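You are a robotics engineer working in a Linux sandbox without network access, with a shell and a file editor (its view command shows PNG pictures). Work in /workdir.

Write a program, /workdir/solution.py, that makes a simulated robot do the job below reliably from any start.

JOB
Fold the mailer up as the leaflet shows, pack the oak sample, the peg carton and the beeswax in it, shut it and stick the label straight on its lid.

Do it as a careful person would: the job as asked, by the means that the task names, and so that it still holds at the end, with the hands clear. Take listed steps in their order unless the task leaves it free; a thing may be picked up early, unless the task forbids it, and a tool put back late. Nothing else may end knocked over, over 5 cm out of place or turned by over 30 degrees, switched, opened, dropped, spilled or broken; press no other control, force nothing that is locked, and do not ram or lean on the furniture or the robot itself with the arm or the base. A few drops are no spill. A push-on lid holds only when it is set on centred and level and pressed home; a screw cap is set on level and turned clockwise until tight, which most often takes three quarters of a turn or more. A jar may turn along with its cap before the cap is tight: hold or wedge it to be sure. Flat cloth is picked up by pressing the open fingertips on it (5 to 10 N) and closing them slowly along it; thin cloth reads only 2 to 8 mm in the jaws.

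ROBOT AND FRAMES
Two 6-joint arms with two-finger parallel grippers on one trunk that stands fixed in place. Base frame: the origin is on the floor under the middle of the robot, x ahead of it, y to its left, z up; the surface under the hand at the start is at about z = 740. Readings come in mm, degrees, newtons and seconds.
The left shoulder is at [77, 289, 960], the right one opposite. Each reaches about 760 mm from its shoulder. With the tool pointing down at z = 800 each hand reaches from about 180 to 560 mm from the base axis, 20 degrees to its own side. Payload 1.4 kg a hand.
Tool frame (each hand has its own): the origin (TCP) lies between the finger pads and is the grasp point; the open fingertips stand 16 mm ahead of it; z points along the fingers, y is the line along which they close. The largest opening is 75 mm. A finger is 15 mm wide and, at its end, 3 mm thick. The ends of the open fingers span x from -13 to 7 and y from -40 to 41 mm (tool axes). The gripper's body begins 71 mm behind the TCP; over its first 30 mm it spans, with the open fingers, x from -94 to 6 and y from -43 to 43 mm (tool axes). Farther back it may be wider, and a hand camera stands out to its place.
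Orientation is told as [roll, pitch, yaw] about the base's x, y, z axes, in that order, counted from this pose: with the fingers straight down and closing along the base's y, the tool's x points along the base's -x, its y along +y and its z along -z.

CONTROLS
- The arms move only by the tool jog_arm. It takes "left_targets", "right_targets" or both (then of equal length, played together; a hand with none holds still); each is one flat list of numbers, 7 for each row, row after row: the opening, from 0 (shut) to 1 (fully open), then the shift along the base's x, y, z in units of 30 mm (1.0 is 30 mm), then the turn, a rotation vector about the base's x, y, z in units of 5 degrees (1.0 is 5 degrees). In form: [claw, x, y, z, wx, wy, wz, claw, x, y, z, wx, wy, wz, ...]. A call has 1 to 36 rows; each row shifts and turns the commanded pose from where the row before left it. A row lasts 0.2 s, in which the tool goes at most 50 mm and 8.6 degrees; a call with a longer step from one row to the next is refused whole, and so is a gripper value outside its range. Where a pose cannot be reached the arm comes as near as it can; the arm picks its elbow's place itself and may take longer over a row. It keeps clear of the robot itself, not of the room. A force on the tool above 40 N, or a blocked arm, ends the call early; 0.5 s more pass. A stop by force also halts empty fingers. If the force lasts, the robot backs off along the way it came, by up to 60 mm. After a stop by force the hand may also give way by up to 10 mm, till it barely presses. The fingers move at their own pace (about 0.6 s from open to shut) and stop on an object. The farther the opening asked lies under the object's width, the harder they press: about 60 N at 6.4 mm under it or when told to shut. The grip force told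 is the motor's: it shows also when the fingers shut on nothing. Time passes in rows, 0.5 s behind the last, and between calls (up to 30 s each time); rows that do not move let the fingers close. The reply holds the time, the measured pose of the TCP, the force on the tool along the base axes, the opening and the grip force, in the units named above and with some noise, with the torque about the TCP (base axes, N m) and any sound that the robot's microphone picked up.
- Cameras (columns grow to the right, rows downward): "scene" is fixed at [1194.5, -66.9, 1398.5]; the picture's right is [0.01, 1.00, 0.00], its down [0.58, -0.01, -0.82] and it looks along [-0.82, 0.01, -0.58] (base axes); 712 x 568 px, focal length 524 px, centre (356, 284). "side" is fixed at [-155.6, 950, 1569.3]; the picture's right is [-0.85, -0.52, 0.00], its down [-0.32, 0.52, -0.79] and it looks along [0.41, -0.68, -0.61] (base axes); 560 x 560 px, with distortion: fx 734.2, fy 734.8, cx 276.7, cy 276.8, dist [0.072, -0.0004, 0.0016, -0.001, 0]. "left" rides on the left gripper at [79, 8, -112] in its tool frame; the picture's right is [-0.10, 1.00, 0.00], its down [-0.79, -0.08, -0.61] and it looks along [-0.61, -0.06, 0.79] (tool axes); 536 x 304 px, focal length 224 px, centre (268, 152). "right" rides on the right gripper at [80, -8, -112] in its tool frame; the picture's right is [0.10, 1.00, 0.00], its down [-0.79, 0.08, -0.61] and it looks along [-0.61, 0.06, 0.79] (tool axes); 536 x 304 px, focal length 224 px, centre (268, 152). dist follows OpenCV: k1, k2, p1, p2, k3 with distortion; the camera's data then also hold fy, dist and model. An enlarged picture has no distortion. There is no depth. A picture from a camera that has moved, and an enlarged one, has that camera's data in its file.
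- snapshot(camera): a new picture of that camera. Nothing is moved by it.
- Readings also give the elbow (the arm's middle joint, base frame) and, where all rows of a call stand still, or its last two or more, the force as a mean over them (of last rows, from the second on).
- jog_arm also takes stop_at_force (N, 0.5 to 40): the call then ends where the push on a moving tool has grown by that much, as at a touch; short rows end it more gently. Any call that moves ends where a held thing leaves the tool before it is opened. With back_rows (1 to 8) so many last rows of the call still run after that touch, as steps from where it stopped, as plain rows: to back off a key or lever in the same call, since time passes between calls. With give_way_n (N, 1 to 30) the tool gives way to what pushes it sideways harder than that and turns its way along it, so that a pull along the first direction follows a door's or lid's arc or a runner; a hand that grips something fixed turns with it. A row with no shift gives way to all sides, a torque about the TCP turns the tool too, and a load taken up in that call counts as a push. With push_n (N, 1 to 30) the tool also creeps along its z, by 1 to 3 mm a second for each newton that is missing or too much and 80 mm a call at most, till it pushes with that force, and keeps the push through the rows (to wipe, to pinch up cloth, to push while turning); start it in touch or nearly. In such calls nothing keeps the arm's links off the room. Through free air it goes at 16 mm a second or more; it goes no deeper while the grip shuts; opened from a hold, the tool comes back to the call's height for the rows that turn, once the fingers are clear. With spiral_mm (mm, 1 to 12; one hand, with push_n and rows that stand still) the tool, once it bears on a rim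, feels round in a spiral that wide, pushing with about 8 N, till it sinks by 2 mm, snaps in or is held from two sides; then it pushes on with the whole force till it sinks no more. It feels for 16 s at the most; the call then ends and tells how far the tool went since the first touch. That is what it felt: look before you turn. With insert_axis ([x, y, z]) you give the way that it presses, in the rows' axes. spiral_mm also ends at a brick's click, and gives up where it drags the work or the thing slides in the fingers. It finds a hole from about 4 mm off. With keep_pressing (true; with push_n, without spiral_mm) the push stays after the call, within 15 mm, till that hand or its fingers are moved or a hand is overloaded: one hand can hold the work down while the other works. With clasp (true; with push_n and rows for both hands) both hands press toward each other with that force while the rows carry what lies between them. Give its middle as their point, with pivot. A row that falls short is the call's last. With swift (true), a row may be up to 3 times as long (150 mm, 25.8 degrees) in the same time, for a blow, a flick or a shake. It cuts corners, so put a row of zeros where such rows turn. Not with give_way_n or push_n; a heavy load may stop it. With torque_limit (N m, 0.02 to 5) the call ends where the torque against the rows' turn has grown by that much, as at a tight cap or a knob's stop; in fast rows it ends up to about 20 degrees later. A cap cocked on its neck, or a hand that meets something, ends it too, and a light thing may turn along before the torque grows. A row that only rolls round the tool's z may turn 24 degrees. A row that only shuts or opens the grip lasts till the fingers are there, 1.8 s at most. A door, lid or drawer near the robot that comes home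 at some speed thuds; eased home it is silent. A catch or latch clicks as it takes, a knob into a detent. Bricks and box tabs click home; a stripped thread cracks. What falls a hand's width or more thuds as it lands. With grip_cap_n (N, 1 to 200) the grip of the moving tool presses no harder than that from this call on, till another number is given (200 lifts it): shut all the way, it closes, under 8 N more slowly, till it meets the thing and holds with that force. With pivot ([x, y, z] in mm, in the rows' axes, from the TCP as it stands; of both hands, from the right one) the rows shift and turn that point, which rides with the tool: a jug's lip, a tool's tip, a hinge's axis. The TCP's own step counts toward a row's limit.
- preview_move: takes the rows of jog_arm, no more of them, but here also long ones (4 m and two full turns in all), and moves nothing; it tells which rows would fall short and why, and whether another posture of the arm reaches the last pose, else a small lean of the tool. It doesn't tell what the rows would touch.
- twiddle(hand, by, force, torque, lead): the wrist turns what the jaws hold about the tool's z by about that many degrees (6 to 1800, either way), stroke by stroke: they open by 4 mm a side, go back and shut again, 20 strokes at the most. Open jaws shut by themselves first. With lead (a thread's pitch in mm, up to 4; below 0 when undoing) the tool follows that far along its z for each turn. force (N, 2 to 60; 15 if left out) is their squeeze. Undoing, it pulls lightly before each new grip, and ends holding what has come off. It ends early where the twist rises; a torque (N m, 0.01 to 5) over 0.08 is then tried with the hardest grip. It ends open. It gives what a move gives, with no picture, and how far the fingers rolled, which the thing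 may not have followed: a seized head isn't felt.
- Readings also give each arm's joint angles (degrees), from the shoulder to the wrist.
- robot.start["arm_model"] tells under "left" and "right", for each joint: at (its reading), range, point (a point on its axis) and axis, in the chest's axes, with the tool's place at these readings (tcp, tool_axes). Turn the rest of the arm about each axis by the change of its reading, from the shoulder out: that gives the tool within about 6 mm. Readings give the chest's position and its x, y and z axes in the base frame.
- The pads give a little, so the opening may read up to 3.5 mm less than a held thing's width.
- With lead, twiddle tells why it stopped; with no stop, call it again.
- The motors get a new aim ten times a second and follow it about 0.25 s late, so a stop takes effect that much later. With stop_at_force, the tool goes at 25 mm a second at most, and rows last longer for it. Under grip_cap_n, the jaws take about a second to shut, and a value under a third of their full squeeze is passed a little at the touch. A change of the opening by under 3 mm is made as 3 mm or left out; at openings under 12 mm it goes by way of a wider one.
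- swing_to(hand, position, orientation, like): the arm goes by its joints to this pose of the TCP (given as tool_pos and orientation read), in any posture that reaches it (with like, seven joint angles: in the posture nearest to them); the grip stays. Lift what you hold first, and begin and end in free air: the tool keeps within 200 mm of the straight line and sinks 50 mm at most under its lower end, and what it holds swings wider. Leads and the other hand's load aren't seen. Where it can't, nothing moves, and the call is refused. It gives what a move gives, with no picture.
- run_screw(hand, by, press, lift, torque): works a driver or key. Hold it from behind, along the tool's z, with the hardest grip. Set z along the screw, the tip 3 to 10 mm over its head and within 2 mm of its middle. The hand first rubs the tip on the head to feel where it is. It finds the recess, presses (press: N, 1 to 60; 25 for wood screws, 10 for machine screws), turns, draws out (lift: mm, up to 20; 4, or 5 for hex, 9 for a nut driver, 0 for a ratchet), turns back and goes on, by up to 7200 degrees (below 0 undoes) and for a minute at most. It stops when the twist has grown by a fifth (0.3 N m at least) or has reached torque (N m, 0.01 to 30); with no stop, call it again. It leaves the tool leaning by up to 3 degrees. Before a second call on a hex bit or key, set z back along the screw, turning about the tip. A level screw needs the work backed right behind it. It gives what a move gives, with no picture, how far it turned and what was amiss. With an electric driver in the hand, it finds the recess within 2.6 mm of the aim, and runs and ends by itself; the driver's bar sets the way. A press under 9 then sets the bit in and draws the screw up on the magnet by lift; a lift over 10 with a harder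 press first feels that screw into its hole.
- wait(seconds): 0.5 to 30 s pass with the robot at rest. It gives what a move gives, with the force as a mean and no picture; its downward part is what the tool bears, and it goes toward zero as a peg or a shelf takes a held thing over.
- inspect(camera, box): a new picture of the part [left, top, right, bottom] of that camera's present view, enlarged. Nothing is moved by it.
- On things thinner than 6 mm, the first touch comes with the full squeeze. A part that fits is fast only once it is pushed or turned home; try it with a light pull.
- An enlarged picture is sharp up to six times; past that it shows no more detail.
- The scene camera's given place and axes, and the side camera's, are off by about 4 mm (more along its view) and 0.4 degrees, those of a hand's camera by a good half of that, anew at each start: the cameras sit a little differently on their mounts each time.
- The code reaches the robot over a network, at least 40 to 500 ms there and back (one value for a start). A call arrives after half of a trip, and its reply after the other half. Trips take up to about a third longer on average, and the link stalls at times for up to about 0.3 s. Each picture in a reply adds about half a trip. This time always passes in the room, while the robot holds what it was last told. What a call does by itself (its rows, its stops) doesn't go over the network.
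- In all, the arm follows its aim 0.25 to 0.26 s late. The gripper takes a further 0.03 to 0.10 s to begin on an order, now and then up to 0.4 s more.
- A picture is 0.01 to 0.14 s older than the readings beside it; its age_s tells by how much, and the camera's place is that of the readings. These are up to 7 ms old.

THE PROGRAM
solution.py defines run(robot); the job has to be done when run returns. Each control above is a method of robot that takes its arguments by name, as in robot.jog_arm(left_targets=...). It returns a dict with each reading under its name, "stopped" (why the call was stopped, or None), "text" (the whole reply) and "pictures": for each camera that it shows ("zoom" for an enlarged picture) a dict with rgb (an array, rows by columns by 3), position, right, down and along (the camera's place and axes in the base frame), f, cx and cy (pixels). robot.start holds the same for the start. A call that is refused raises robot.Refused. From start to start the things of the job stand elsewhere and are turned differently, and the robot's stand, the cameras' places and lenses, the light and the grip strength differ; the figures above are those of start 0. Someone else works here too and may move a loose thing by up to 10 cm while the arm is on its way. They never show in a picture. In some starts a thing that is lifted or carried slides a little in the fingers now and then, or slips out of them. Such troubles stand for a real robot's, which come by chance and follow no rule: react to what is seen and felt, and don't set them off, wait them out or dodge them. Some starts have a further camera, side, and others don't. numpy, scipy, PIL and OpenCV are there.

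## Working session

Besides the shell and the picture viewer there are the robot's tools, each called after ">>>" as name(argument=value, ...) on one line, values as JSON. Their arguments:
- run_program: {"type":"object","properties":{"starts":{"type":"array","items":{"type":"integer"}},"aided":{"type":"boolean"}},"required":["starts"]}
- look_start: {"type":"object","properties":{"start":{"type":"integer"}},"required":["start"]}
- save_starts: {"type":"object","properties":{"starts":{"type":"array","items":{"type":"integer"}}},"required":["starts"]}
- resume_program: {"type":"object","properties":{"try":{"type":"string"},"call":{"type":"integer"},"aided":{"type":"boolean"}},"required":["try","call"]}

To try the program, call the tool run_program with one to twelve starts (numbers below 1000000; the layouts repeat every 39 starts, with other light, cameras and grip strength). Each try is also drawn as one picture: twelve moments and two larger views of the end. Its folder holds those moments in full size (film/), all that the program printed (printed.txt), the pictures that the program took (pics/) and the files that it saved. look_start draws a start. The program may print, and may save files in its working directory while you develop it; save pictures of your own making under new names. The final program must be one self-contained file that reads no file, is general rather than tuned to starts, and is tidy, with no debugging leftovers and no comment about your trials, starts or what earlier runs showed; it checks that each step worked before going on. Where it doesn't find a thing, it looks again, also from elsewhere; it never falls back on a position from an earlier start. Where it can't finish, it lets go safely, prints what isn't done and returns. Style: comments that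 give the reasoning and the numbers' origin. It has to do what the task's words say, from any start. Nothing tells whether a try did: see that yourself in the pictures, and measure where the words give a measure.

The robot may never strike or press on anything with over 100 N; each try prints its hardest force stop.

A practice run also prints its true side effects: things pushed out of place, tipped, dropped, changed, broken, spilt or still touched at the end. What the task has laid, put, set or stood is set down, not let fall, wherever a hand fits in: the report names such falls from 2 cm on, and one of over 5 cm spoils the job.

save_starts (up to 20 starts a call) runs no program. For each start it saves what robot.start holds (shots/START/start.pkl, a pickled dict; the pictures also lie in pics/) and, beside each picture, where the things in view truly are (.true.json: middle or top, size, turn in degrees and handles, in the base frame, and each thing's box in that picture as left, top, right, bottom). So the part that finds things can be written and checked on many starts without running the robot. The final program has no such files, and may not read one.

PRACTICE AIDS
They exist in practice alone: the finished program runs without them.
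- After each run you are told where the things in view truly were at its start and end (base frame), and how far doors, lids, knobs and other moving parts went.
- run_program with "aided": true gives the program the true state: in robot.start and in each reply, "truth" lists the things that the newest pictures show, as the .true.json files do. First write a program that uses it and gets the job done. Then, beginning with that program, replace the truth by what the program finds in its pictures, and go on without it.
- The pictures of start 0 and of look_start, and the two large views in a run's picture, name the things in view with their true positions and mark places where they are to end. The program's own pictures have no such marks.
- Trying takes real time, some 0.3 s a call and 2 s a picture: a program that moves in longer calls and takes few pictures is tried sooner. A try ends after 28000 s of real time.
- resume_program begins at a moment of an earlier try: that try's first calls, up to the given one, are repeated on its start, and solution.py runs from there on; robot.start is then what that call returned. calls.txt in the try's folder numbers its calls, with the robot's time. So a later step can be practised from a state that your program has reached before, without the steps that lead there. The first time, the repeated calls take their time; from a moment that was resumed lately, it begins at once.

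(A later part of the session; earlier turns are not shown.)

```bash
cd /workdir && cat src/f_find.py src/h_carry.py
```

```text
# ---------------------------------------------------------------- finding things

SIDE = {"left": 1, "right": -1}
WIDE_REACHES = (30, 30, 20, 20, 12, 8, 5, 3, 2, 2)


def flat(points):
    return np.asarray(points)[..., 0] + 1j * np.asarray(points)[..., 1]


def solid(places, z):
    return np.stack(np.broadcast_arrays(np.real(places), np.imag(places), z), -1)


def bearing(z):
    return np.degrees(np.angle(z))


def heading(degrees):
    return np.exp(1j * np.radians(degrees))


def grid(middle, half_x, half_y, cell):
    return middle + np.arange(-half_x, half_x + 0.1, cell)[:, None] + 1j * np.arange(-half_y, half_y + 0.1, cell)


def ramp(x, zero, one):
    return np.clip((x - zero) / (one - zero), 0, 1)


CELL = 4
TABLE_GRID = grid(500, 400, 720, CELL)


def sample(view, image, places, z):
    """What an image of a view shows of places at the height z; not a number where it shows nothing of them."""
    points = solid(places, z)
    pixels = view.project(points)
    pixels[view.depth(points) < 30] = -9
    values = pick(image, pixels)
    values[pick(np.float32(view.hidden), pixels) > 0] = np.nan
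    return values


def tones(view):
    """The logarithms of brightness, red over green and green over blue, each counted from the table's own."""
    red, green, blue = np.log(cv2.GaussianBlur(view.rgb, (0, 0), 0.7) + 3).transpose(2, 0, 1)
    image = np.dstack([green, red - green, green - blue])
    seen = sample(view, image, grid(450, 200, 500, 10), TABLE).reshape(-1, 3)
    wood = seen[(np.abs(seen[:, 1] - 0.22) < 0.17) & (seen[:, 2] > 0.12) & (seen[:, 1] + seen[:, 2] > 0.25)]
    return (image - (np.median(wood, 0) if len(wood) > 30 else np.nan)).transpose(2, 0, 1)


def mosaic(views, looks, places, z, sharpness=2):
    """The mean of a look over all views, at places; near and steep views count most. Returns their number, too."""
    total, weights, count = 0, 1e-9, 0
    for view in views:
        values = sample(view, np.float32(looks(*view.tones)), places, z)
        rise = view.camera[2, 3] - z
        weight = (view.f[0] * rise / (np.abs(places - flat(view.camera[:3, 3])) ** 2 + rise ** 2)) ** sharpness
        seen = np.isfinite(values)
        total, weights, count = total + np.nan_to_num(values) * weight, weights + weight * seen, count + seen
    return np.float32(total / weights), count


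# Sheen takes redness and yellowness from the table in the ratio 0.6, so red - 0.6 yellow is a hue.
def looks_like_table(light, red, yellow):
    return ramp(np.abs(red), 0.08, 0.05) * ramp(np.abs(yellow), 0.13, 0.08) * ramp(light, -1.1, -0.8)


def looks_like_card(light, red, yellow):
    return ramp(red + yellow, -0.7, -0.9) * ramp(yellow, -0.3, -0.45)


def looks_like_paper(light, red, yellow):
    return ramp(light, -0.7, -0.2) * ramp(yellow, -0.06, -0.14) * ramp(red + yellow, -0.9, -0.7)


def looks_like_oak(light, red, yellow):
    return ramp(red - 0.6 * yellow, 0.02, 0.07) * ramp(light, 0.1, -0.1) - 2 * ramp(red, 0.2, 0.35)


def looks_like_carton(light, red, yellow):
    return ramp(red, 0.2, 0.35) * 1.3 + 0.7 * looks_like_paper(light, red, yellow)


def looks_like_wax(light, red, yellow):
    return ramp(red - 0.6 * yellow, -0.06, -0.18) * ramp(yellow, -0.3, -0.18)


def looks_like_label(light, red, yellow):
    return 0.7 * looks_like_paper(light, red, yellow) + 0.5 * ramp(light, -1.2, -0.3)


class Thing:
    """Something with a known outline: its size, its corners' radius and its look, and where it was last found."""

    def __init__(self, name, size, corner, looks, base=0.0):
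        self.name, self.size, self.corner, self.looks = name, np.array(size), corner, looks
        self.place, self.yaw, self.base = None, 0.0, base

    def frame(self):
        return shift(self.place.real, self.place.imag, TABLE + self.base) @ spin(Z, self.yaw)

    def beyond(self, places, place, yaw):
        """How far outside of the outline places are."""
        local = (places - place) / heading(yaw)
        x, y = np.abs(local.real) - self.size[0] / 2 + self.corner, np.abs(local.imag) - self.size[1] / 2 + self.corner
        return np.hypot(np.maximum(x, 0), np.maximum(y, 0)) + np.minimum(np.maximum(x, y), 0) - self.corner

    def pattern(self, places, place, yaw, blur):
        """Weights that give 1 for a look that is 1 inside of the outline and 0 round it."""
        beyond = self.beyond(places, place, yaw)
        weights = -beyond * np.exp(-(beyond / blur) ** 2 / 2)
        return np.float32(np.where(beyond < 0, weights / weights[beyond < 0].sum(), -weights / weights[beyond >= 0].sum()))

    def seek(self, views, allowed):
        """The best match among the allowed places of the table's grid: its score, place and yaw."""
        level = TABLE + self.base + self.size[2] / 2
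        image = mosaic(views, self.looks, TABLE_GRID, level, 1)[0]
        found = []
        for yaw in range(0, 180 if self.corner < 20 else 1, 9):
            scores = cv2.filter2D(image, -1, self.pattern(grid(0, 76, 76, CELL), 0, yaw, 8)) * allowed
            found.append((scores.max(), yaw, TABLE_GRID.flat[scores.argmax()]))
        score, yaw, place = max(found, key=lambda match: match[0])
        places = grid(place, 80, 80, 1.25)
        image = mosaic(views, self.looks, places, level)[0]
        x, y, yaw = minimize(lambda p: -np.sum(image * self.pattern(places, p[0] + 1j * p[1], p[2], 5 if self.size[2] else 2.5)),
                             (place.real, place.imag, yaw), method="Nelder-Mead", options=dict(
                                 initial_simplex=np.r_[np.zeros((1, 3)), 3 * np.eye(3)] + (place.real, place.imag, yaw),
                                 xatol=0.1, fatol=1e-3)).x
        return score, x + 1j * y, yaw


def seek_blank(views):
    """Slides and turns the flat blank's outline over the blue that the views show. Returns its share, x, y and yaw."""
    places = grid(400, 552, 648, 6)
    red, _, blue = np.moveaxis([sample(view, view.rgb, places, TABLE + CARD) for view in views], -1, 0)
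    votes = np.float32(np.tanh((blue > 1.45 * red + 3).sum(0) - (red > 1.2 * blue + 3).sum(0)))
    found = []
    for yaw in range(-180, 180, 4):
        inside = np.float32(owner_at(solid(grid(0, 342, 342, 6) / heading(yaw), 0)) > 0)
        pattern = 2 * inside - cv2.dilate(inside, np.ones((9, 9)))
        _, top, _, (j, i) = cv2.minMaxLoc(cv2.matchTemplate(votes, pattern, cv2.TM_CCORR))
        found.append((top / np.abs(pattern).sum(), places[i + 57, j + 57].real, places[i + 57, j + 57].imag, yaw))
    return max(found)


def the_goods():
    return [Thing("oak sample", (95, 52, 16), 0, looks_like_oak), Thing("peg carton", (85, 50, 16), 0, looks_like_carton),
            Thing("beeswax", (54, 54, 17), 27, looks_like_wax)]


def the_label():
    return Thing("label", (76, 100, 0), 0, looks_like_label, 75)


# ---------------------------------------------------------------- carrying the goods

# The lean toward the camera lifts the fingers' wide blades over the box's wall; the grip may be off the middle.
GRIP_SHAPES = np.array([(lean, along) for lean in (10, 18, 26, 34) for along in (-14, 0, 14)])
GRIPS = [touch((along, 0, 4), -Z, 0, (lean, 0), OPEN) for lean, along in GRIP_SHAPES]
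# Enough for 60 g at a friction of 0.3 with a wide margin, and too little to dent a carton.
LIGHT_GRIP = 12


def shortfall(margins):
    return np.maximum(1 - margins, 0) ** 2


class Carrier(Finder):
    """The goods stand on the left, so the left hand carries them."""

    def hand_margins(self, hand, tools, boxes, width=OPEN):
        points = hand_points(tools, width)[0]
        return np.min([*arm_margins(self.world, self.room, hand, tools), self.room.clearance(points, boxes).min(1) / 6,
                       outside(points, *CROSSBAR).min(1) / 25], 0)

    def card_boxes(self):
        """The panels that stand up, made thick toward their outer faces."""
        return [(frame, (*PANELS[name][3].min(0)[:2], -20), (*PANELS[name][3].max(0)[:2], 9 if "outer" in name else CARD))
                for name, frame in self.world.frames().items()
                if name.split()[-1] in ("front", "back", "lid", "tuck", "wing", "outer") and frame[2, 2] < 0.9]

    def obstacles(self, good):
        room = self.room
        return room.feeder() + self.card_boxes() + room.boxes([other for other in room.goods if other is not good])

    def grip_costs(self, good, frames, width, above):
        """For each frame and grip, how short of room the arm is down there and at the pose `above` it."""
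        tools = [(np.array(frames)[:, None] @ np.array([lift(grip).tool for grip in GRIPS])).reshape(-1, 4, 4)
                 for lift in (lambda grip: grip, above)]
        margins = np.minimum(*(self.hand_margins("left", part, self.obstacles(good), width) for part in tools))
        return shortfall(margins).reshape(len(frames), -1)

    def plan_carry(self, good, frame, targets, prices):
        """The cost of the best way to take a good from a frame to one of the targets (frames whose x points to the
        hand's camera); the grip, in the good's frame; and the frame that the good ends in."""
        turns = np.array([spin(Z, turn) for turn in range(0, 360, 20 if good.corner else 180)])
        take = self.grip_costs(good, frame @ turns, OPEN, lambda grip: grip.drawn_back(100))
        put = self.grip_costs(good, targets, good.size[1] + 7, lambda grip: grip.moved(shift(z=80))) + np.reshape(prices, (-1, 1))
        lean, along = GRIP_SHAPES.T
        costs = take.min(0) + put.min(0) + 0.002 * np.abs(lean - 16) + np.abs(along) * (9 if good.corner else 0.004)
        k = costs.argmin()
        turn = turns[take[:, k].argmin()]
        return costs[k] - np.min(prices), GRIPS[k].moved(turn), targets[put[:, k].argmin()] @ inverse(turn)

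    def look_for(self, good):
        """Tells whether the left hand sees the good where it was; if it doesn't see it at all, both search for it."""
        place, yaw = good.place, good.yaw
        if not self.spot(good, self.toned([self.view("left")]), 170):
            self.search_for(good)
            return False
        return abs(good.place - place) < 20 and abs(good.yaw - yaw) < 15

    def come_over(self, good, targets, prices):
        """Takes the open hand to just above the good, looking again on the way. Returns the plan that still holds."""
        for _ in range(6):
            cost, grip, target = self.plan_carry(good, good.frame(), targets, prices)
            if cost > 0.7:
                self.push_free(good, targets[:12], prices[:12])
                continue
            self.travel("left", grip.drawn_back(100).moved(good.frame()), 100)
            if self.look_for(good):
                self.go(left=[grip.drawn_back(50).moved(good.frame())])
                if self.look_for(good):
                    return grip, target
        raise Hindered(f"the {good.name} cannot be reached")

    def push_free(self, good, targets, prices):
        """Pushes a good that is too far, too near or too hemmed in for a grip by 80 mm, with the shut fingertips."""
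        boxes, choices = self.obstacles(good), []
        for way in heading(np.arange(0, 360, 30)):
            line, track = good.place - way * np.arange(80), good.place + way * np.linspace(20, 90, 5)
            behind = line[good.beyond(line, good.place, good.yaw) < 18][-1]
            hooks = [touch(solid(behind, TABLE + 3), -Z, camera, solid(lean * way, 0))
                     for lean in (0, 18, 36) for camera in range(0, 360, 30)]
            costs = shortfall(np.min([self.hand_margins("left", np.array([pose_of(hook).tool for hook in hooks]), boxes, 0)
                                      for pose_of in (lambda hook: hook, lambda hook: hook.drawn_back(45),
                                                      lambda hook: hook.moved(shift(*solid(98 * way, 0))))], 0))
            costs += np.repeat((0, 0.05, 0.15), 12)
            room = min(self.room.clearance(solid(track, TABLE + 8), boxes).min(), -self.room.off_table(track).max() - 30)
            then = self.plan_carry(good, shift(*solid(80 * way, 0)) @ good.frame(), targets, prices)[0]
            choices.append((costs.min() + shortfall(room / 60) + np.sqrt(then) / 3, way, hooks[costs.argmin()], costs.min()))
        _, way, hook, cost = min(choices, key=lambda choice: choice[0])
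        self.require(cost < 1, f"no finger fits behind the {good.name}")
        end = hook.moved(shift(*solid(98 * way, 0)))
        self.travel("left", hook.drawn_back(45), 100)
        self.go(left=[hook], within=3, speed=80)
        self.push(60, 1, left=[end.but(force=solid(1.5 * way, 0))]); self.show("pushed free", "left")
        self.go(left=[end.moved(shift(*solid(-12 * way, 12))), end.moved(shift(*solid(-12 * way, 60)))])
        good.place += 80 * way

    def carry(self, good, targets, prices, height, by=NOTHING):
        """Takes a good to the best of the targets and sets it down. On the way its bottom is so high, and it comes
        straight in from the offset `by`."""
        arm = self.arms["left"]
        self.stand_by("right")
        grip, target = self.come_over(good, targets, prices)
        around, down = grip.moved(good.frame()), grip.but(0).moved(target)
        self.go(left=[around], within=2, speed=90)
        self.push(rest=7, grip_cap_n=LIGHT_GRIP, left=[around.but(0)]); self.show("gripped", "left")
        self.require(-5 < arm.width - good.size[1] < 3, f"the {good.name} is not in the jaws")
        self.carrying = good
        over = down.moved(shift(z=TABLE + height - target[2, 3]))
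        self.go(left=self.route("left", over.moved(shift(*by)), height) + [over], speed=130, within=2)
        self.require(arm.width > good.size[1] - 6, f"the {good.name} has slipped from the jaws")
        self.push(70, left=[down.moved(shift(z=6))])
        self.push(25, 1, left=[down.but(force=-2.5 * Z)]); self.show("set", "left")
        self.carrying = None
        good.place, good.yaw, good.base = flat(target[:3, 3]), bearing(flat(target[:3, 0])), target[2, 3] - TABLE
        free = down.but(good.size[1] + 7)
        self.push(left=[down])
        self.push(rest=4, grip_cap_n=200, left=[free])
        self.go(left=[over.but(free.width).moved(shift(z=15))], speed=110)

    def depots(self, good, busy):
        """Places on the table for a good that is in the way, and what speaks against each."""
        room = self.room
        places, yaws = (part.ravel() for part in np.meshgrid(grid(400 + 330j, 200, 280, 20), (90, 135, 180)))
        corners = places + heading(yaws) * np.array([[1], [-1]]) * (good.size[0] - good.size[1]) / 2
        others = [other.beyond(corners, other.place, other.yaw) for other in room.goods if other is not good]
        wood = Plan(cv2.blur(np.maximum(room.wood, room.blank), (5, 5)) < 0.6)
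        # These are distances from the good's middle line; half of its width is 26 mm.
        prices = (shortfall((busy(corners).min(0) - 26) / 30) + shortfall((np.min(others, (0, 1)) - 26) / 35)
                  + shortfall((-room.off_table(corners).max(0) - 26) / 60) + shortfall((room.off_rest(corners).min(0) - 26) / 50)
                  + 0.2 * shortfall(np.maximum(wood(corners).min(0), 0) / 26) + np.abs(places - good.place) / 2000)
        best = np.argsort(prices + shortfall((480 - np.abs(places - flat(self.arms["left"].chain.points[0]))) / 20))[:60]
        return [shift(place.real, place.imag, TABLE) @ spin(Z, yaw) for place, yaw in zip(places[best], yaws[best])], prices[best]
```

```bash
cd /workdir && cat src/k_shut.py src/l_label.py
```

```text
# ---------------------------------------------------------------- shutting

WING_CREASE, LID_CREASE, TUCK_CREASE = 81.7, 128.0, 243.0
BESIDE = aim((215, 0, 200), 0, (40, -14), OPEN)


def in_plane(frame, point, slant, width, at=(0, 0, 10)):
    """The jaws round a panel, coming from its right side and by `slant` degrees from its far end."""
    return aim(NOTHING, 0, (90 - slant, 0), width, at=at).moved(frame @ shift(*point) @ spin(X, -90))


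class Shutter(Folder):
    def steady(self, hand):
        """Presses the box on the table by the front end of a side wall, leaning out of the lid's way."""
        if self.holds(hand):
            return
        if self.holds(OTHER[hand]):
            self.let_go(OTHER[hand])
        self.park(*HANDS)
        self.survey()
        on = aim((93, -18, 73), -127, (23, -25))
        self.move(hand, on.moved(shift(15, 0, 45)), on.moved(shift(z=7)), within=1.5)
        self.press(hand, on, on.but(force=(-3, 0, -20)), speed=50); self.show("steady", hand)

    def look_at_lid(self, hand, ranges):
        self.move(hand, BESIDE)
        self.survey(ranges, 3, (hand, "scene"))

    def raise_lid(self, hand, last=18):
        def pulling(angle, force):
            frame = self.panel(hand, "tuck", {"lid": angle})
            return aim(apply(frame, (10, 305, 0)), -105, (14, -39), 0, force * frame[:3, 2], (7, 0, -2))

        self.steady(OTHER[hand])
        rest = self.angle("lid")
        near = pulling(rest, 0).moved(shift(y=10, z=6))
        self.move(hand, near.moved(shift(120)), near)
        self.press(hand, *[pulling(a, 1.2) for a in steps(rest, last, 10)], speed=70, rest=1); self.show("raised", hand)
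        self.press(hand, *[pulling(a, 0) for a in steps(last, -12)], pulling(-12, 0).moved(shift(120)), speed=120)
        self.world.expect("lid", 2, 5)
        self.look_at_lid(hand, {"lid": (-35, 30)})

    def fold_wing(self, hand):
        name = hand + " wing"

        def pinching(angle, lid, width=0):
            frame = self.panel(hand, "right wing", {"lid": lid, "right wing": angle})
            return in_plane(frame, (WING_CREASE + 42, LID_CREASE + 68, CARD / 2), 42, width)

        self.steady(OTHER[hand])
        lid = self.angle("lid")
        around = pinching(self.angle(name), lid, 40)
        self.move(hand, around.drawn_back(60), around, within=2)
        self.press(hand, around.but(0), rest=5, grip_cap_n=200); self.show("pinched", hand)
        self.require(0.8 < self.arms[hand].width < 6, "the card is not in the jaws")
        low = min(lid, 0)
        self.press(hand, *[pinching(a, low) for a in steps(0, 105, 10)], speed=80, rest=1); self.show("twisted", hand)
        self.press(hand, *[pinching(a, low) for a in steps(105, 53, 10)], speed=120)
        self.press(hand, pinching(53, low, 36), rest=2)
        self.move(hand, pinching(53, low, 36).drawn_back(55), pinching(15, low, 36).drawn_back(75))
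        self.world.expect(name, 53, 5)
        self.look_at_lid(hand, {"lid": (-35, 30), name: (0, 80)})

        def squeezing(angle, force):
            # The front fingertip goes round the crease at 42 mm; the rear finger backs the lid.
            front, rear = CARD / 2 + 42 * sin(angle) - CARD / 2 * cos(angle), np.interp(angle, (90, 130), (-6, 0))
            frame = self.panel(hand, "lid", {"lid": np.interp(angle, (60, 90), (lid, min(lid, 0)))})
            jaws = in_plane(frame, (WING_CREASE + 42 * cos(angle) + 5, LID_CREASE + 68, CARD / 2 + (front + rear) / 2), 30,
                            front - rear + 3 * (angle < 175) - 4 * (angle >= 175), (0, 0, 16))
            return jaws.but(force=(-force * sin(angle), 0, -force / 2))

        lid, rest = self.angle("lid"), self.angle(name)
        near = squeezing(max(rest, 50), 0).moved(shift(12))
        self.move(hand, near.drawn_back(60), near, within=2)
        self.press(hand, *[squeezing(a, np.interp(a, (50, 110), (0.5, 3))) for a in steps(max(rest, 50), 120, 10)], speed=50); self.show("120", hand)
        self.press(hand, *[squeezing(a, 3) for a in steps(120, 170, 10)[1:]], speed=40); self.show("170", hand)
        self.press(hand, squeezing(180, 0).but(0), rest=4); self.show("flat", hand)
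        self.press(hand, *[squeezing(a, 0) for a in steps(160, 75, 15)], speed=70); self.show("let", hand)
        self.move(hand, squeezing(75, 0).drawn_back(60))
        self.world.expect(name, 93, 5)
        self.look_at_lid(hand, {"lid": (-35, 30), name: (30, 110)})

    def crease_tuck(self, hand):
        def pinching(lid, tuck, width=0):
            frame = self.panel(hand, "tuck", {"lid": lid, "tuck": tuck})
            return in_plane(frame, (38, TUCK_CREASE + 44, CARD / 2), 68, width)

        self.steady(OTHER[hand])
        # Up there the wrist must lean toward the robot by 15 degrees; the closing jaws bend the flap by what is lacking.
        lacking = max(15 - self.angle("lid"), 0)
        lid, first = self.angle("lid") - 0.38 * lacking, 1.38 * lacking
        around = pinching(lid, first, 44)
        self.move(hand, around.drawn_back(40).moved(shift(70)), around.drawn_back(40), around, within=2)
        self.press(hand, around.but(0), rest=5, grip_cap_n=200); self.show("pinched", hand)
        self.require(0.8 < self.arms[hand].width < 6, "the card is not in the jaws")
        self.press(hand, *[pinching(np.interp(a, (first, 116), (lid, -44)), a) for a in steps(first, 116, 8)], speed=70, rest=1); self.show("creased", hand)
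        self.press(hand, *[pinching(np.interp(a, (58, 116), (-15, -44)), a) for a in steps(116, 58, 10)], speed=100); self.show("back", hand)
        self.press(hand, pinching(-15, 58, 36), rest=2)
        self.move(hand, pinching(-15, 58, 36).drawn_back(45), pinching(-15, 58, 36).drawn_back(45).moved(shift(90)))
        self.world.expect("lid", -15, 5)
        self.world.expect("tuck", 58, 5)
        self.look_at_lid(hand, {"lid": (-40, 20), "tuck": (20, 80)})

    def shut(self, hand):
        self.steady(OTHER[hand])
        lid, rest = self.angle("lid"), self.angle("tuck")

        def force(lid, tuck):
            """What the front fingertip must put on the flap to turn both creases (some 170 and 190 N mm)."""
            across = np.clip(3.5 * (tuck - rest), 0, 190) / 38
            along = (170 - across * (115 * cos(tuck) + 38)) / (115 * sin(tuck))
            return self.panel(hand, "tuck", {"lid": lid, "tuck": tuck})[:3, :3] @ (0, along, across)

        def pushing(lid, tuck, lean, width):
            frame = self.panel(hand, "tuck", {"lid": lid, "tuck": tuck})
            return against("tuck", frame, (20, TUCK_CREASE + 38), 0, (22, -lean), width, 1).but(force=force(lid, tuck))

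        def astride(lid, tuck):
            """The fingertips on both sides of the ridge: their distance sets the flap's angle."""
            frames = [self.panel(hand, name, {"lid": lid, "tuck": tuck}) for name in ("tuck", "lid")]
            front, rear = apply(frames[0], (25, TUCK_CREASE + 38, 1)), apply(frames[1], (25, TUCK_CREASE - 30, 1))
            span = rear - front
            return aim((front + rear) / 2, 0, (22, -np.degrees(np.arctan2(span[2], span[1]))), np.linalg.norm(span),
                       0.7 * force(lid, tuck) + 0.6 * frames[1][:3, 2], (7, 0, 16.3))

        def pressing(lid, lean, force, width=OPEN):
            frame = self.panel(hand, "lid", {"lid": lid})
            return aim(apply(frame, (25, TUCK_CREASE - 30, 1)), 0, (22, -lean), width, force * frame[:3, 2], (7, -width / 2, 16.3))

        near = pushing(lid, rest - 14, 22, OPEN).but(force=NOTHING)
        self.move(hand, near.moved(shift(100, 0, 45)), near.moved(shift(z=35)), near, within=2)
        self.press(hand, *[pushing(a, *blend(a, (lid, 20, 42), (rest + 5, 80, 97), (22, 18, 12), (75, 75, 50))) for a in steps(lid, 42, 6)], speed=50)
        self.show("lid 42", hand)
        self.press(hand, *[astride(np.interp(a, (100, 117), (45, 50)), a) for a in steps(100, 117, 4)], speed=40, rest=1); self.show("folded", hand)
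        self.press(hand, *[astride(a, 117) for a in steps(50, 66, 4)], speed=40, rest=1); self.show("in", hand)
        self.press(hand, pressing(66, 45, 3, 40), pressing(67, 25, 3, 60), pressing(68, 6, 3), speed=60, rest=1); self.show("opened", hand)
        self.press(hand, *[pressing(a, 6, np.interp(a, (66, 90), (3, 7))) for a in steps(70, 91, 6)], speed=40, rest=1); self.show("down", hand)
        self.press(hand, pressing(91, 6, 14), speed=40, rest=1); self.show("home", hand)
        self.press(hand, pressing(90, 6, 0), pressing(90, 6, 0).moved(shift(z=30)), speed=60, rest=1); self.show("off", hand)
        self.world.expect("lid", 88, 2)
        self.world.expect("tuck", 90, 2)
        self.look_at_lid(hand, {"lid": (40, 92)})
        self.let_go(OTHER[hand])

    def lid_steps(self):
        lid = {"lid": (-45, 40)}
        return [Step("raise the lid", partial(self.raise_lid, "right"), "lid", -14, lid),
                *(Step(f"fold the {hand} wing", partial(self.fold_wing, hand), f"{hand} wing", 80, {**lid, f"{hand} wing": (0, 110)})
                  for hand in ("right", "left")),
                Step("crease the tuck flap", partial(self.crease_tuck, "left"), "tuck", 45, {**lid, "tuck": (0, 80)}),
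                Step("shut the lid", partial(self.shut, "left"), "lid", 85, {"lid": (-30, 92), "tuck": (30, 125)})]


# ---------------------------------------------------------------- the label

# Where the leaflet shows the label, in the mailer's frame.
LABEL_SPOT = shift(20.5, 0, 72)
# The label hangs 87 mm from the grip, and has to pass over the feeder and the box.
LABEL_WAY = 175
LID_HOLDS = [aim((89, 27, 73), -59, (22, 8)), aim((89, 20, 73), -75, (28, 14)), aim((88, 0, 73), -90, (25, 8))]


def label_jaws(slant, side, tilt, free, width=0.0):
    """The jaws round the label's near end, in its frame. They come in `slant` degrees off its length, with either
    `side` up, and the label is bent up by `tilt` about a line `free` mm from the grip."""
    grip, fingers = np.array([-22 * sin(slant), -37, 0]), np.array([sin(slant), cos(slant), 0])
    level = pose(np.c_[np.cross(side * Z, fingers), side * Z, fingers], grip) @ shift(z=-12)
    return Aim(spin(-X, tilt, grip + free * Y) @ level, width)


def under_edge(slant, side, tilt, raised, behind=0.0):
    """The lower pad on the label's edge while that is bent up by `raised` degrees, 29 mm from the feeder's rim.
    The upper fingertip stays 13 mm over the label."""
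    width = np.interp(raised, (0, tilt), (min((17 * sin(tilt) + 13) / cos(tilt), OPEN), 16))
    edge = 29 * np.array([0, cos(tilt) - cos(raised), sin(raised) - sin(tilt)])
    return label_jaws(slant, side, tilt, 16, width).moved(shift(*edge + (width / 2 - behind) * np.array([0, sin(tilt), cos(tilt)])))


def laying(slant, side, tilt, turn, free, width=0.0, back=0.0):
    return label_jaws(slant, side, tilt, free, width).moved(LABEL_SPOT @ spin(Z, turn) @ shift(y=-back))


def leaving(*plan):
    return [laying(*plan, 14, 14, back) for back in (0, 36)]


class Labeller(Shutter):
    """The feeder stands on the right, so the right hand takes the label."""

    def plan_label(self):
        """The grip's slant and side, the tilts at the feeder and on the lid, and the label's turn on the lid."""
        feeder, box = self.room.feeder()[:1], [(self.world.floor(), (-95, -61, 0), (95, 61, 60))]
        slants, sides, tilts = np.arange(-75, 76, 7.5), (1, -1), np.array([30, 40, 45, 50, 55, 60, 66])

        def costs(frame, boxes, poses):
            aims = [[one.moved(frame) for one in poses(slant, side, tilt)] for slant in slants for side in sides for tilt in tilts]
            margins = []
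            for stage in [*zip(*aims), [raised_to(way[-1], TABLE + LABEL_WAY) for way in aims]]:
                tools, widths = np.array([one.tool for one in stage]), np.array([one.width for one in stage])
                margins += [self.hand_margins("right", tools, boxes, widths), (hand_points(tools, widths)[0][..., 2].min(1) - TABLE) / 12]
            return shortfall(np.min(margins, 0)).reshape(-1, len(tilts))

        take = 0.004 * np.abs(tilts - 57) + costs(self.room.label.frame(), feeder, lambda *grip: [
            under_edge(*grip, 0, 7), under_edge(*grip, 0, 7).drawn_back(35), label_jaws(*grip, 16), label_jaws(*grip, 90)])
        plans = []
        for turn in (0, 180):
            lay = 0.006 * np.abs(tilts - 45) + costs(self.world.floor(), feeder + box, lambda *grip: [*leaving(*grip, turn), laying(*grip, turn, 87)])
            for k, (slant, side) in enumerate((slant, side) for slant in slants for side in sides):
                gap = self.best_hold(leaving(slant, side, tilts[lay[k].argmin()], turn))[1]
                plans.append((take[k].min() + lay[k].min() + shortfall(gap / 30) + 0.002 * abs(slant) + turn / 1000,
                              slant, side, tilts[take[k].argmin()], tilts[lay[k].argmin()], turn))
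        self.say('label plan', min(plans))
        self.require(min(plans)[0] < 1.5, "the label cannot be reached")
        return min(plans)[1:]

    def look_at_label(self):
        """Looks down on the label's place with the right hand; tells whether the label is there."""
        label = self.room.label
        overs = [aim(solid(label.place, TABLE + 140), camera, solid(lean * heading(camera), 0), OPEN)
                 for lean in (0, -12, 12) for camera in range(0, 360, 15)]
        margins = self.hand_margins("right", np.array([over.tool for over in overs]), self.room.feeder())
        self.travel("right", overs[np.argmax(np.minimum(margins, 2))], 120)
        return self.spot(label, self.toned([self.view("right")]), 130)

    def take_label(self, slant, side, tilt):
        frame = self.room.label.frame()
        around = under_edge(slant, side, tilt, 0, 7).moved(frame)
        self.travel("right", around.drawn_back(35), 130, within=2)
        self.go(right=[around], within=1.5, speed=60)
        self.push(30, 1, right=[under_edge(slant, side, tilt, raised).moved(frame) for raised in steps(0, tilt, 12)])
        self.push(50, 4, grip_cap_n=200, right=[label_jaws(slant, side, tilt, 16).moved(frame)]); self.show("label pinched", "right")
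        peeled = label_jaws(slant, side, tilt, 90).moved(frame)
        self.push(50, 1, right=[peeled, raised_to(peeled, TABLE + LABEL_WAY)]); self.show("label peeled", "right")

    def best_hold(self, clear_of):
        """The way for the left hand to hold the shut box that keeps farthest from the right hand's aims, and that gap."""
        def gap(hold):
            both = self.placed("left", [hold] * len(clear_of)), self.placed("right", clear_of)
            return arms_apart(*[(np.array([one.tool for one in aims]), np.array([one.width for one in aims])) for aims in both]).min()

        return max(((hold, gap(hold)) for hold in LID_HOLDS), key=lambda pair: pair[1])

    def hold_lid(self, *clear_of):
        on = self.best_hold(clear_of)[0]
        self.travel("left", self.placed("left", [on.moved(shift(25, 0, 40))])[0], 105)
        self.move("left", on.moved(shift(z=7)), within=2)
        self.press("left", on, on.but(force=-16 * Z), rest=1); self.show("holds", "left")

    def lay_label(self, *plan):
        """Rolls the label on from its far end. The lower pad sticks to the glue, and is drawn out from under the tail."""
        self.move("right", laying(*plan, 87).moved(shift(z=14)), within=1.5, speed=90); self.show("label over", "right")
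        self.press("right", laying(*plan, 80), speed=40, rest=1)
        self.press("right", laying(*plan, 14), speed=40, rest=1); self.show("label laid", "right")
        opened, drawn = leaving(*plan)
        self.hold_lid(opened, drawn)
        self.press("right", opened, rest=3)
        self.press("right", drawn, speed=40, rest=1); self.show("label left", "right")
        self.move("right", drawn.moved(shift(z=35)))
        self.let_go("left")

    def wipe_label(self, turn):
        """Strokes across the label with the shut fingertips, which are 15 mm wide, from its far end to its tail."""
        lanes = np.linspace(43, -43, 7) * cos(turn)
        path = [touch(apply(LABEL_SPOT, (side * 32 * (-1) ** k, lane, 0)), -Z, -90, (20, 0), 0, (side * (-1) ** k, 0, -4))
                for k, lane in enumerate(lanes) for side in (-1, 1)]
        above = [end.but(force=NOTHING).moved(shift(z=8)) for end in (path[0], path[-1])]
        self.travel("right", self.placed("right", above)[0], 105, within=2)
        self.hold_lid(*path)
        self.press("right", *path, above[1], speed=70); self.show("wiped", "right")
        self.park("right")
        self.let_go("left")

    def stick_label(self):
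        label = self.room.label
        self.park(*HANDS)
        self.survey()
        self.stand_by("left")
        for _ in range(4):
            if not self.look_at_label():
                self.search_for(label)
                continue
            slant, side, at_feeder, on_lid, turn = self.plan_label()
            self.take_label(slant, side, at_feeder)
            (over,) = self.placed("right", [laying(slant, side, on_lid, turn, 87)])
            self.travel("right", raised_to(over, TABLE + LABEL_WAY), LABEL_WAY, speed=110)
            if not self.spot(label, self.toned([self.view("scene")]), 20):
                break
        else:
            raise Hindered("the label did not come off the feeder")
        self.park("left")
        self.survey((), 3, ("left", "scene"))
        self.lay_label(slant, side, on_lid, turn)
        self.wipe_label(turn)
        self.survey()
        spot = self.world.floor() @ LABEL_SPOT
        label.place, label.yaw, label.base = flat(spot[:3, 3]), bearing(flat(spot[:3, 0])), 70
        self.require(self.spot(label, self.toned([self.view(hand) for hand in HANDS]), 50), "the label is not on the lid")
        self.require(abs(label.yaw - bearing(flat(spot[:3, 0]))) < 6, "the label is crooked")
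```

```bash
cd /workdir && cat src/i_push.py sl.sh lg.sh ov.py
```

```text
# ---------------------------------------------------------------- pushing the blank to where it can be worked on
# Places on the table are complex numbers here (x + iy); a lie is the blank's place and its turn, of length 1.

# Where the blank's friction acts and its radius of gyration, from the area of its panels.
FRICTION_MIDDLE, FRICTION_RADIUS = 50j, 165.0
# Edges that a fingertip can push on, with their inward normals; the last three rise with the lid.
PUSH_SITES = [(236, -1), (207 + 54j, -1j), (207 - 54j, 1j), (45 - 127.5j, 1j), (144 - 86j, -1),
              (144 + 86j, -1), (141 + 197j, -1), (131 + 117.5j, -0.47 - 0.88j)]
RUN_UP = 19.0


def pushed(site, force, travel):
    """The blank's shift and turn, in its own frame, while a fingertip that sticks at `site` travels so far."""
    rate = (np.conj(site - FRICTION_MIDDLE) * force).imag / FRICTION_RADIUS ** 2 + 1e-9
    turn = np.exp(1j * rate * travel / np.abs(force + 1j * rate * (site - FRICTION_MIDDLE)))
    return (force - 1j * rate * FRICTION_MIDDLE) * (turn - 1) / (1j * rate), turn


def apart(place, turn, goals):
    """How far each lie is from the nearest of the goals."""
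    middles = [p + r * FRICTION_MIDDLE for p, r in ((place, turn), goals)]
    return np.hypot(np.abs(middles[0][..., None] - middles[1]),
                    FRICTION_RADIUS * np.angle(turn[..., None] / goals[1])).min(-1)


class Pusher(Carrier):
    def lie(self):
        x, y, yaw = self.world.x[self.world.at["mailer"]]
        return np.array([x + 1j * y]), np.array([heading(yaw)])

    def footprint(self):
        """Points on the blank's outline, seen from above, that are low enough to meet the feeder."""
        frames = np.array(list(panel_frames(np.eye(4), self.world.angles()).values()))[EDGE_PANEL]
        points = (np.einsum("nij,nj->ni", frames[:, :3, :3], EDGE_POINT) + frames[:, :3, 3])[EDGE_CUT]
        return flat(points[points[:, 2] < 85][::7])

    def reach(self, hand, z):
        """By how many mm an upright hand's place on the table is within its reach and clear of the crossbar."""
        distance = np.abs(z - flat(self.arms[hand].chain.points[0]))
        return np.min([505 - distance, distance - 215, z.real - 232, SIDE[hand] * z.imag + 90], 0)

    def next_push(self, goals, within):
        """The first push of the shortest series that a beam search finds toward one of the goals."""
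        sites = PUSH_SITES[:5] if self.angle("back") > 5 else PUSH_SITES
        sites = sites + [(-np.conj(site), -np.conj(normal)) for site, normal in sites]
        pushes = np.array([(site, normal, normal * heading(slant), travel) for site, normal in sites
                           for slant in (-18, 0, 18) for travel in (10, 18, 28, 40, 54, 70, 88, 108)])
        site, normal, force, travel = pushes.T
        for_blank, for_hand = self.room.plan(8, 12), self.room.plan(32, 65)
        outline = self.footprint()
        place, turn = self.lie()
        # What is too near already may stay so, but get no nearer.
        least = min(for_blank(place + turn * outline).min() - 1, 0)
        first, best = None, (np.inf, None)
        for depth in range(7):
            p, r = place[:, None], turn[:, None]
            lies = [(p + r * step, r * spun) for step, spun in (pushed(site, force, travel.real * k) for k in (0.5, 1))]
            tips = np.array([p + r * (site - RUN_UP * normal)] + [p2 + r2 * (site - 7 * normal) for p2, r2 in lies])
            fine = (np.max([self.reach(hand, tips).min(0) for hand in HANDS], 0) > 0) & (for_hand(tips).min(0) > 0)
            parent, action = np.nonzero(fine & (lies[1][0].real > 255))
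            fine = np.min([for_blank(p2[parent, action, None] + r2[parent, action, None] * outline).min(1)
                           for p2, r2 in lies], 0) >= least
            parent, action = parent[fine], action[fine]
            if len(parent) == 0:
                break
            place, turn = (part[parent, action] for part in lies[1])
            left = apart(place, turn, goals)
            # Of series that end alike, the one whose first push gains most is the least hurt by a surprise.
            first = np.c_[action, left] if first is None else first[parent]
            cost = np.maximum(left, 0.7 * within) + 0.12 * first[:, 1]
            order = np.argsort(cost)
            if cost[order[0]] + 0.7 * within * depth < best[0]:
                best = cost[order[0]] + 0.7 * within * depth, int(first[order[0], 0])
            if left[order[0]] < 0.7 * within:
                break
            cells = np.round(np.c_[place.real, place.imag, np.angle(turn) * FRICTION_RADIUS][order] / 14)
            kept = order[np.sort(np.unique(cells, axis=0, return_index=True)[1])[:120]]
            place, turn, first = place[kept], turn[kept], first[kept]
        if best[1] is None:
            raise Hindered("no edge of the blank can be pushed")
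        return pushes[best[1]]

    def push_blank(self, site, normal, force, travel):
        (place,), (turn,) = self.lie()
        step, spun = pushed(site, force, np.linspace(0, travel.real, 5))
        tips = place + turn * np.r_[site - RUN_UP * normal, step + spun * (site - 7 * normal)]
        hand = max(HANDS, key=lambda hand: self.reach(hand, tips).min())
        # The camera points outward, as far as the wrist turns; the 4 degrees of lean keep the tip from riding up.
        arm_bearing = SIDE[hand] * bearing(tips.mean() - flat(self.arms[hand].chain.points[0]))
        camera, lean = SIDE[hand] * max(90, arm_bearing + 80), 4 * turn * normal
        ways = np.gradient(tips) / np.abs(np.gradient(tips))
        path = [touch((tip.real, tip.imag, TABLE), -Z, camera, (lean.real, lean.imag), 0,
                      (2.5 * way.real, 2.5 * way.imag, -2)) for tip, way in zip(tips, ways)]
        start = path[0].but(force=NOTHING)
        self.stand_by(OTHER[hand])
        self.go(**{hand: [start.moved(shift(z=95)), start.moved(shift(z=5))]}, within=2.5)
        self.push(50, 1, **{hand: [start.but(force=-3 * Z)]})
        self.push(60, 1, **{hand: path[1:]})
        back = path[-1].but(force=NOTHING).moved(shift(-6 * ways[-1].real, -6 * ways[-1].imag, 3))
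        self.go(**{hand: [back, back.moved(shift(z=110))]})
        place, turn = place + turn * step[-1], turn * spun[-1]
        self.world.reset(self.world.at["mailer"], (place.real, place.imag, bearing(turn)), (3, 3, 1))
        self.say(f'push {hand} {site} {force:.1f} {travel.real} -> {place:.0f} {bearing(turn):.0f}')
        self.survey((), 12 + travel.real / 3, (hand, "scene"))

    def bring(self, goals, within=14):
        """Pushes the blank till it lies near one of the goals (x, y, yaw)."""
        goals = flat(goals), heading(np.array(goals)[:, 2])
        for _ in range(24):
            if apart(*self.lie(), goals)[0] < within:
                return
            self.push_blank(*self.next_push(goals, within))
        raise Hindered("the blank could not be pushed to a place where it can be folded")
#!/bin/bash
./lg.sh $1 ${2:-200} | grep -v '^ look' | sed -E 's/M=[^ ]* //; s/ (lfe|rfe|lbe|rbe)=(9[0-5]|8[89])//g'
#!/bin/bash
# short view of a run's log
for d in /workdir/runs/$1_*; do echo "== $(basename $d)"; sed -E 's/ +/ /g; s/\[ /[/g; s/\.0([],])/\1/g' $d/log.txt | cut -c1-${2:-220}; grep -A30 Traceback $d/printed.txt | tail -3 | cut -c1-250; done
"""ov.py RUN look_n... : draws the fitted edges on the views of those looks -> tmp/m.png"""
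import sys,glob,pickle
from dv import *
from PIL import Image
d=glob.glob(f'/workdir/runs/{sys.argv[1]}*')[0]; L=pickle.load(open(d+'/log.pkl','rb')); w=World(L['start']); ims=[]
for f in fits(d):
    if str(f['n']) in sys.argv[2:]:
        w.x=f['x']; w.mounts=f['mounts']
        for vd in f['views']:
            v=View.__new__(View); v.__dict__.update(vd); im=v.rgb.copy(); v.rgb=v.rgb.astype(np.float32)
            e,J,m,found=w.misses(v,3); k=3; im=cv2.resize((255*(im/255.)**.7).astype(np.uint8),None,fx=k,fy=k,interpolation=cv2.INTER_CUBIC)
            for p,g,mm in zip(e.pixels,found,m): cv2.circle(im,tuple(np.round((p+.5)*k-.5).astype(int).tolist()),1,(0,255,0) if g and abs(mm)<1.2 else (255,255,0) if g else (255,0,0),-1)
            c=((v.project(w.floor()[:3,3]+(0,0,90))+.5)*k).astype(int); c=np.clip(c,380,np.array(im.shape[1::-1])-380); ims.append(im[c[1]-380:c[1]+380,c[0]-380:c[0]+380])
ims+=[ims[0]*0]*(len(ims)%2); Image.fromarray(np.vstack([np.hstack(ims[i:i+2]) for i in range(0,len(ims),2)])).save('/workdir/tmp/m.png')
```

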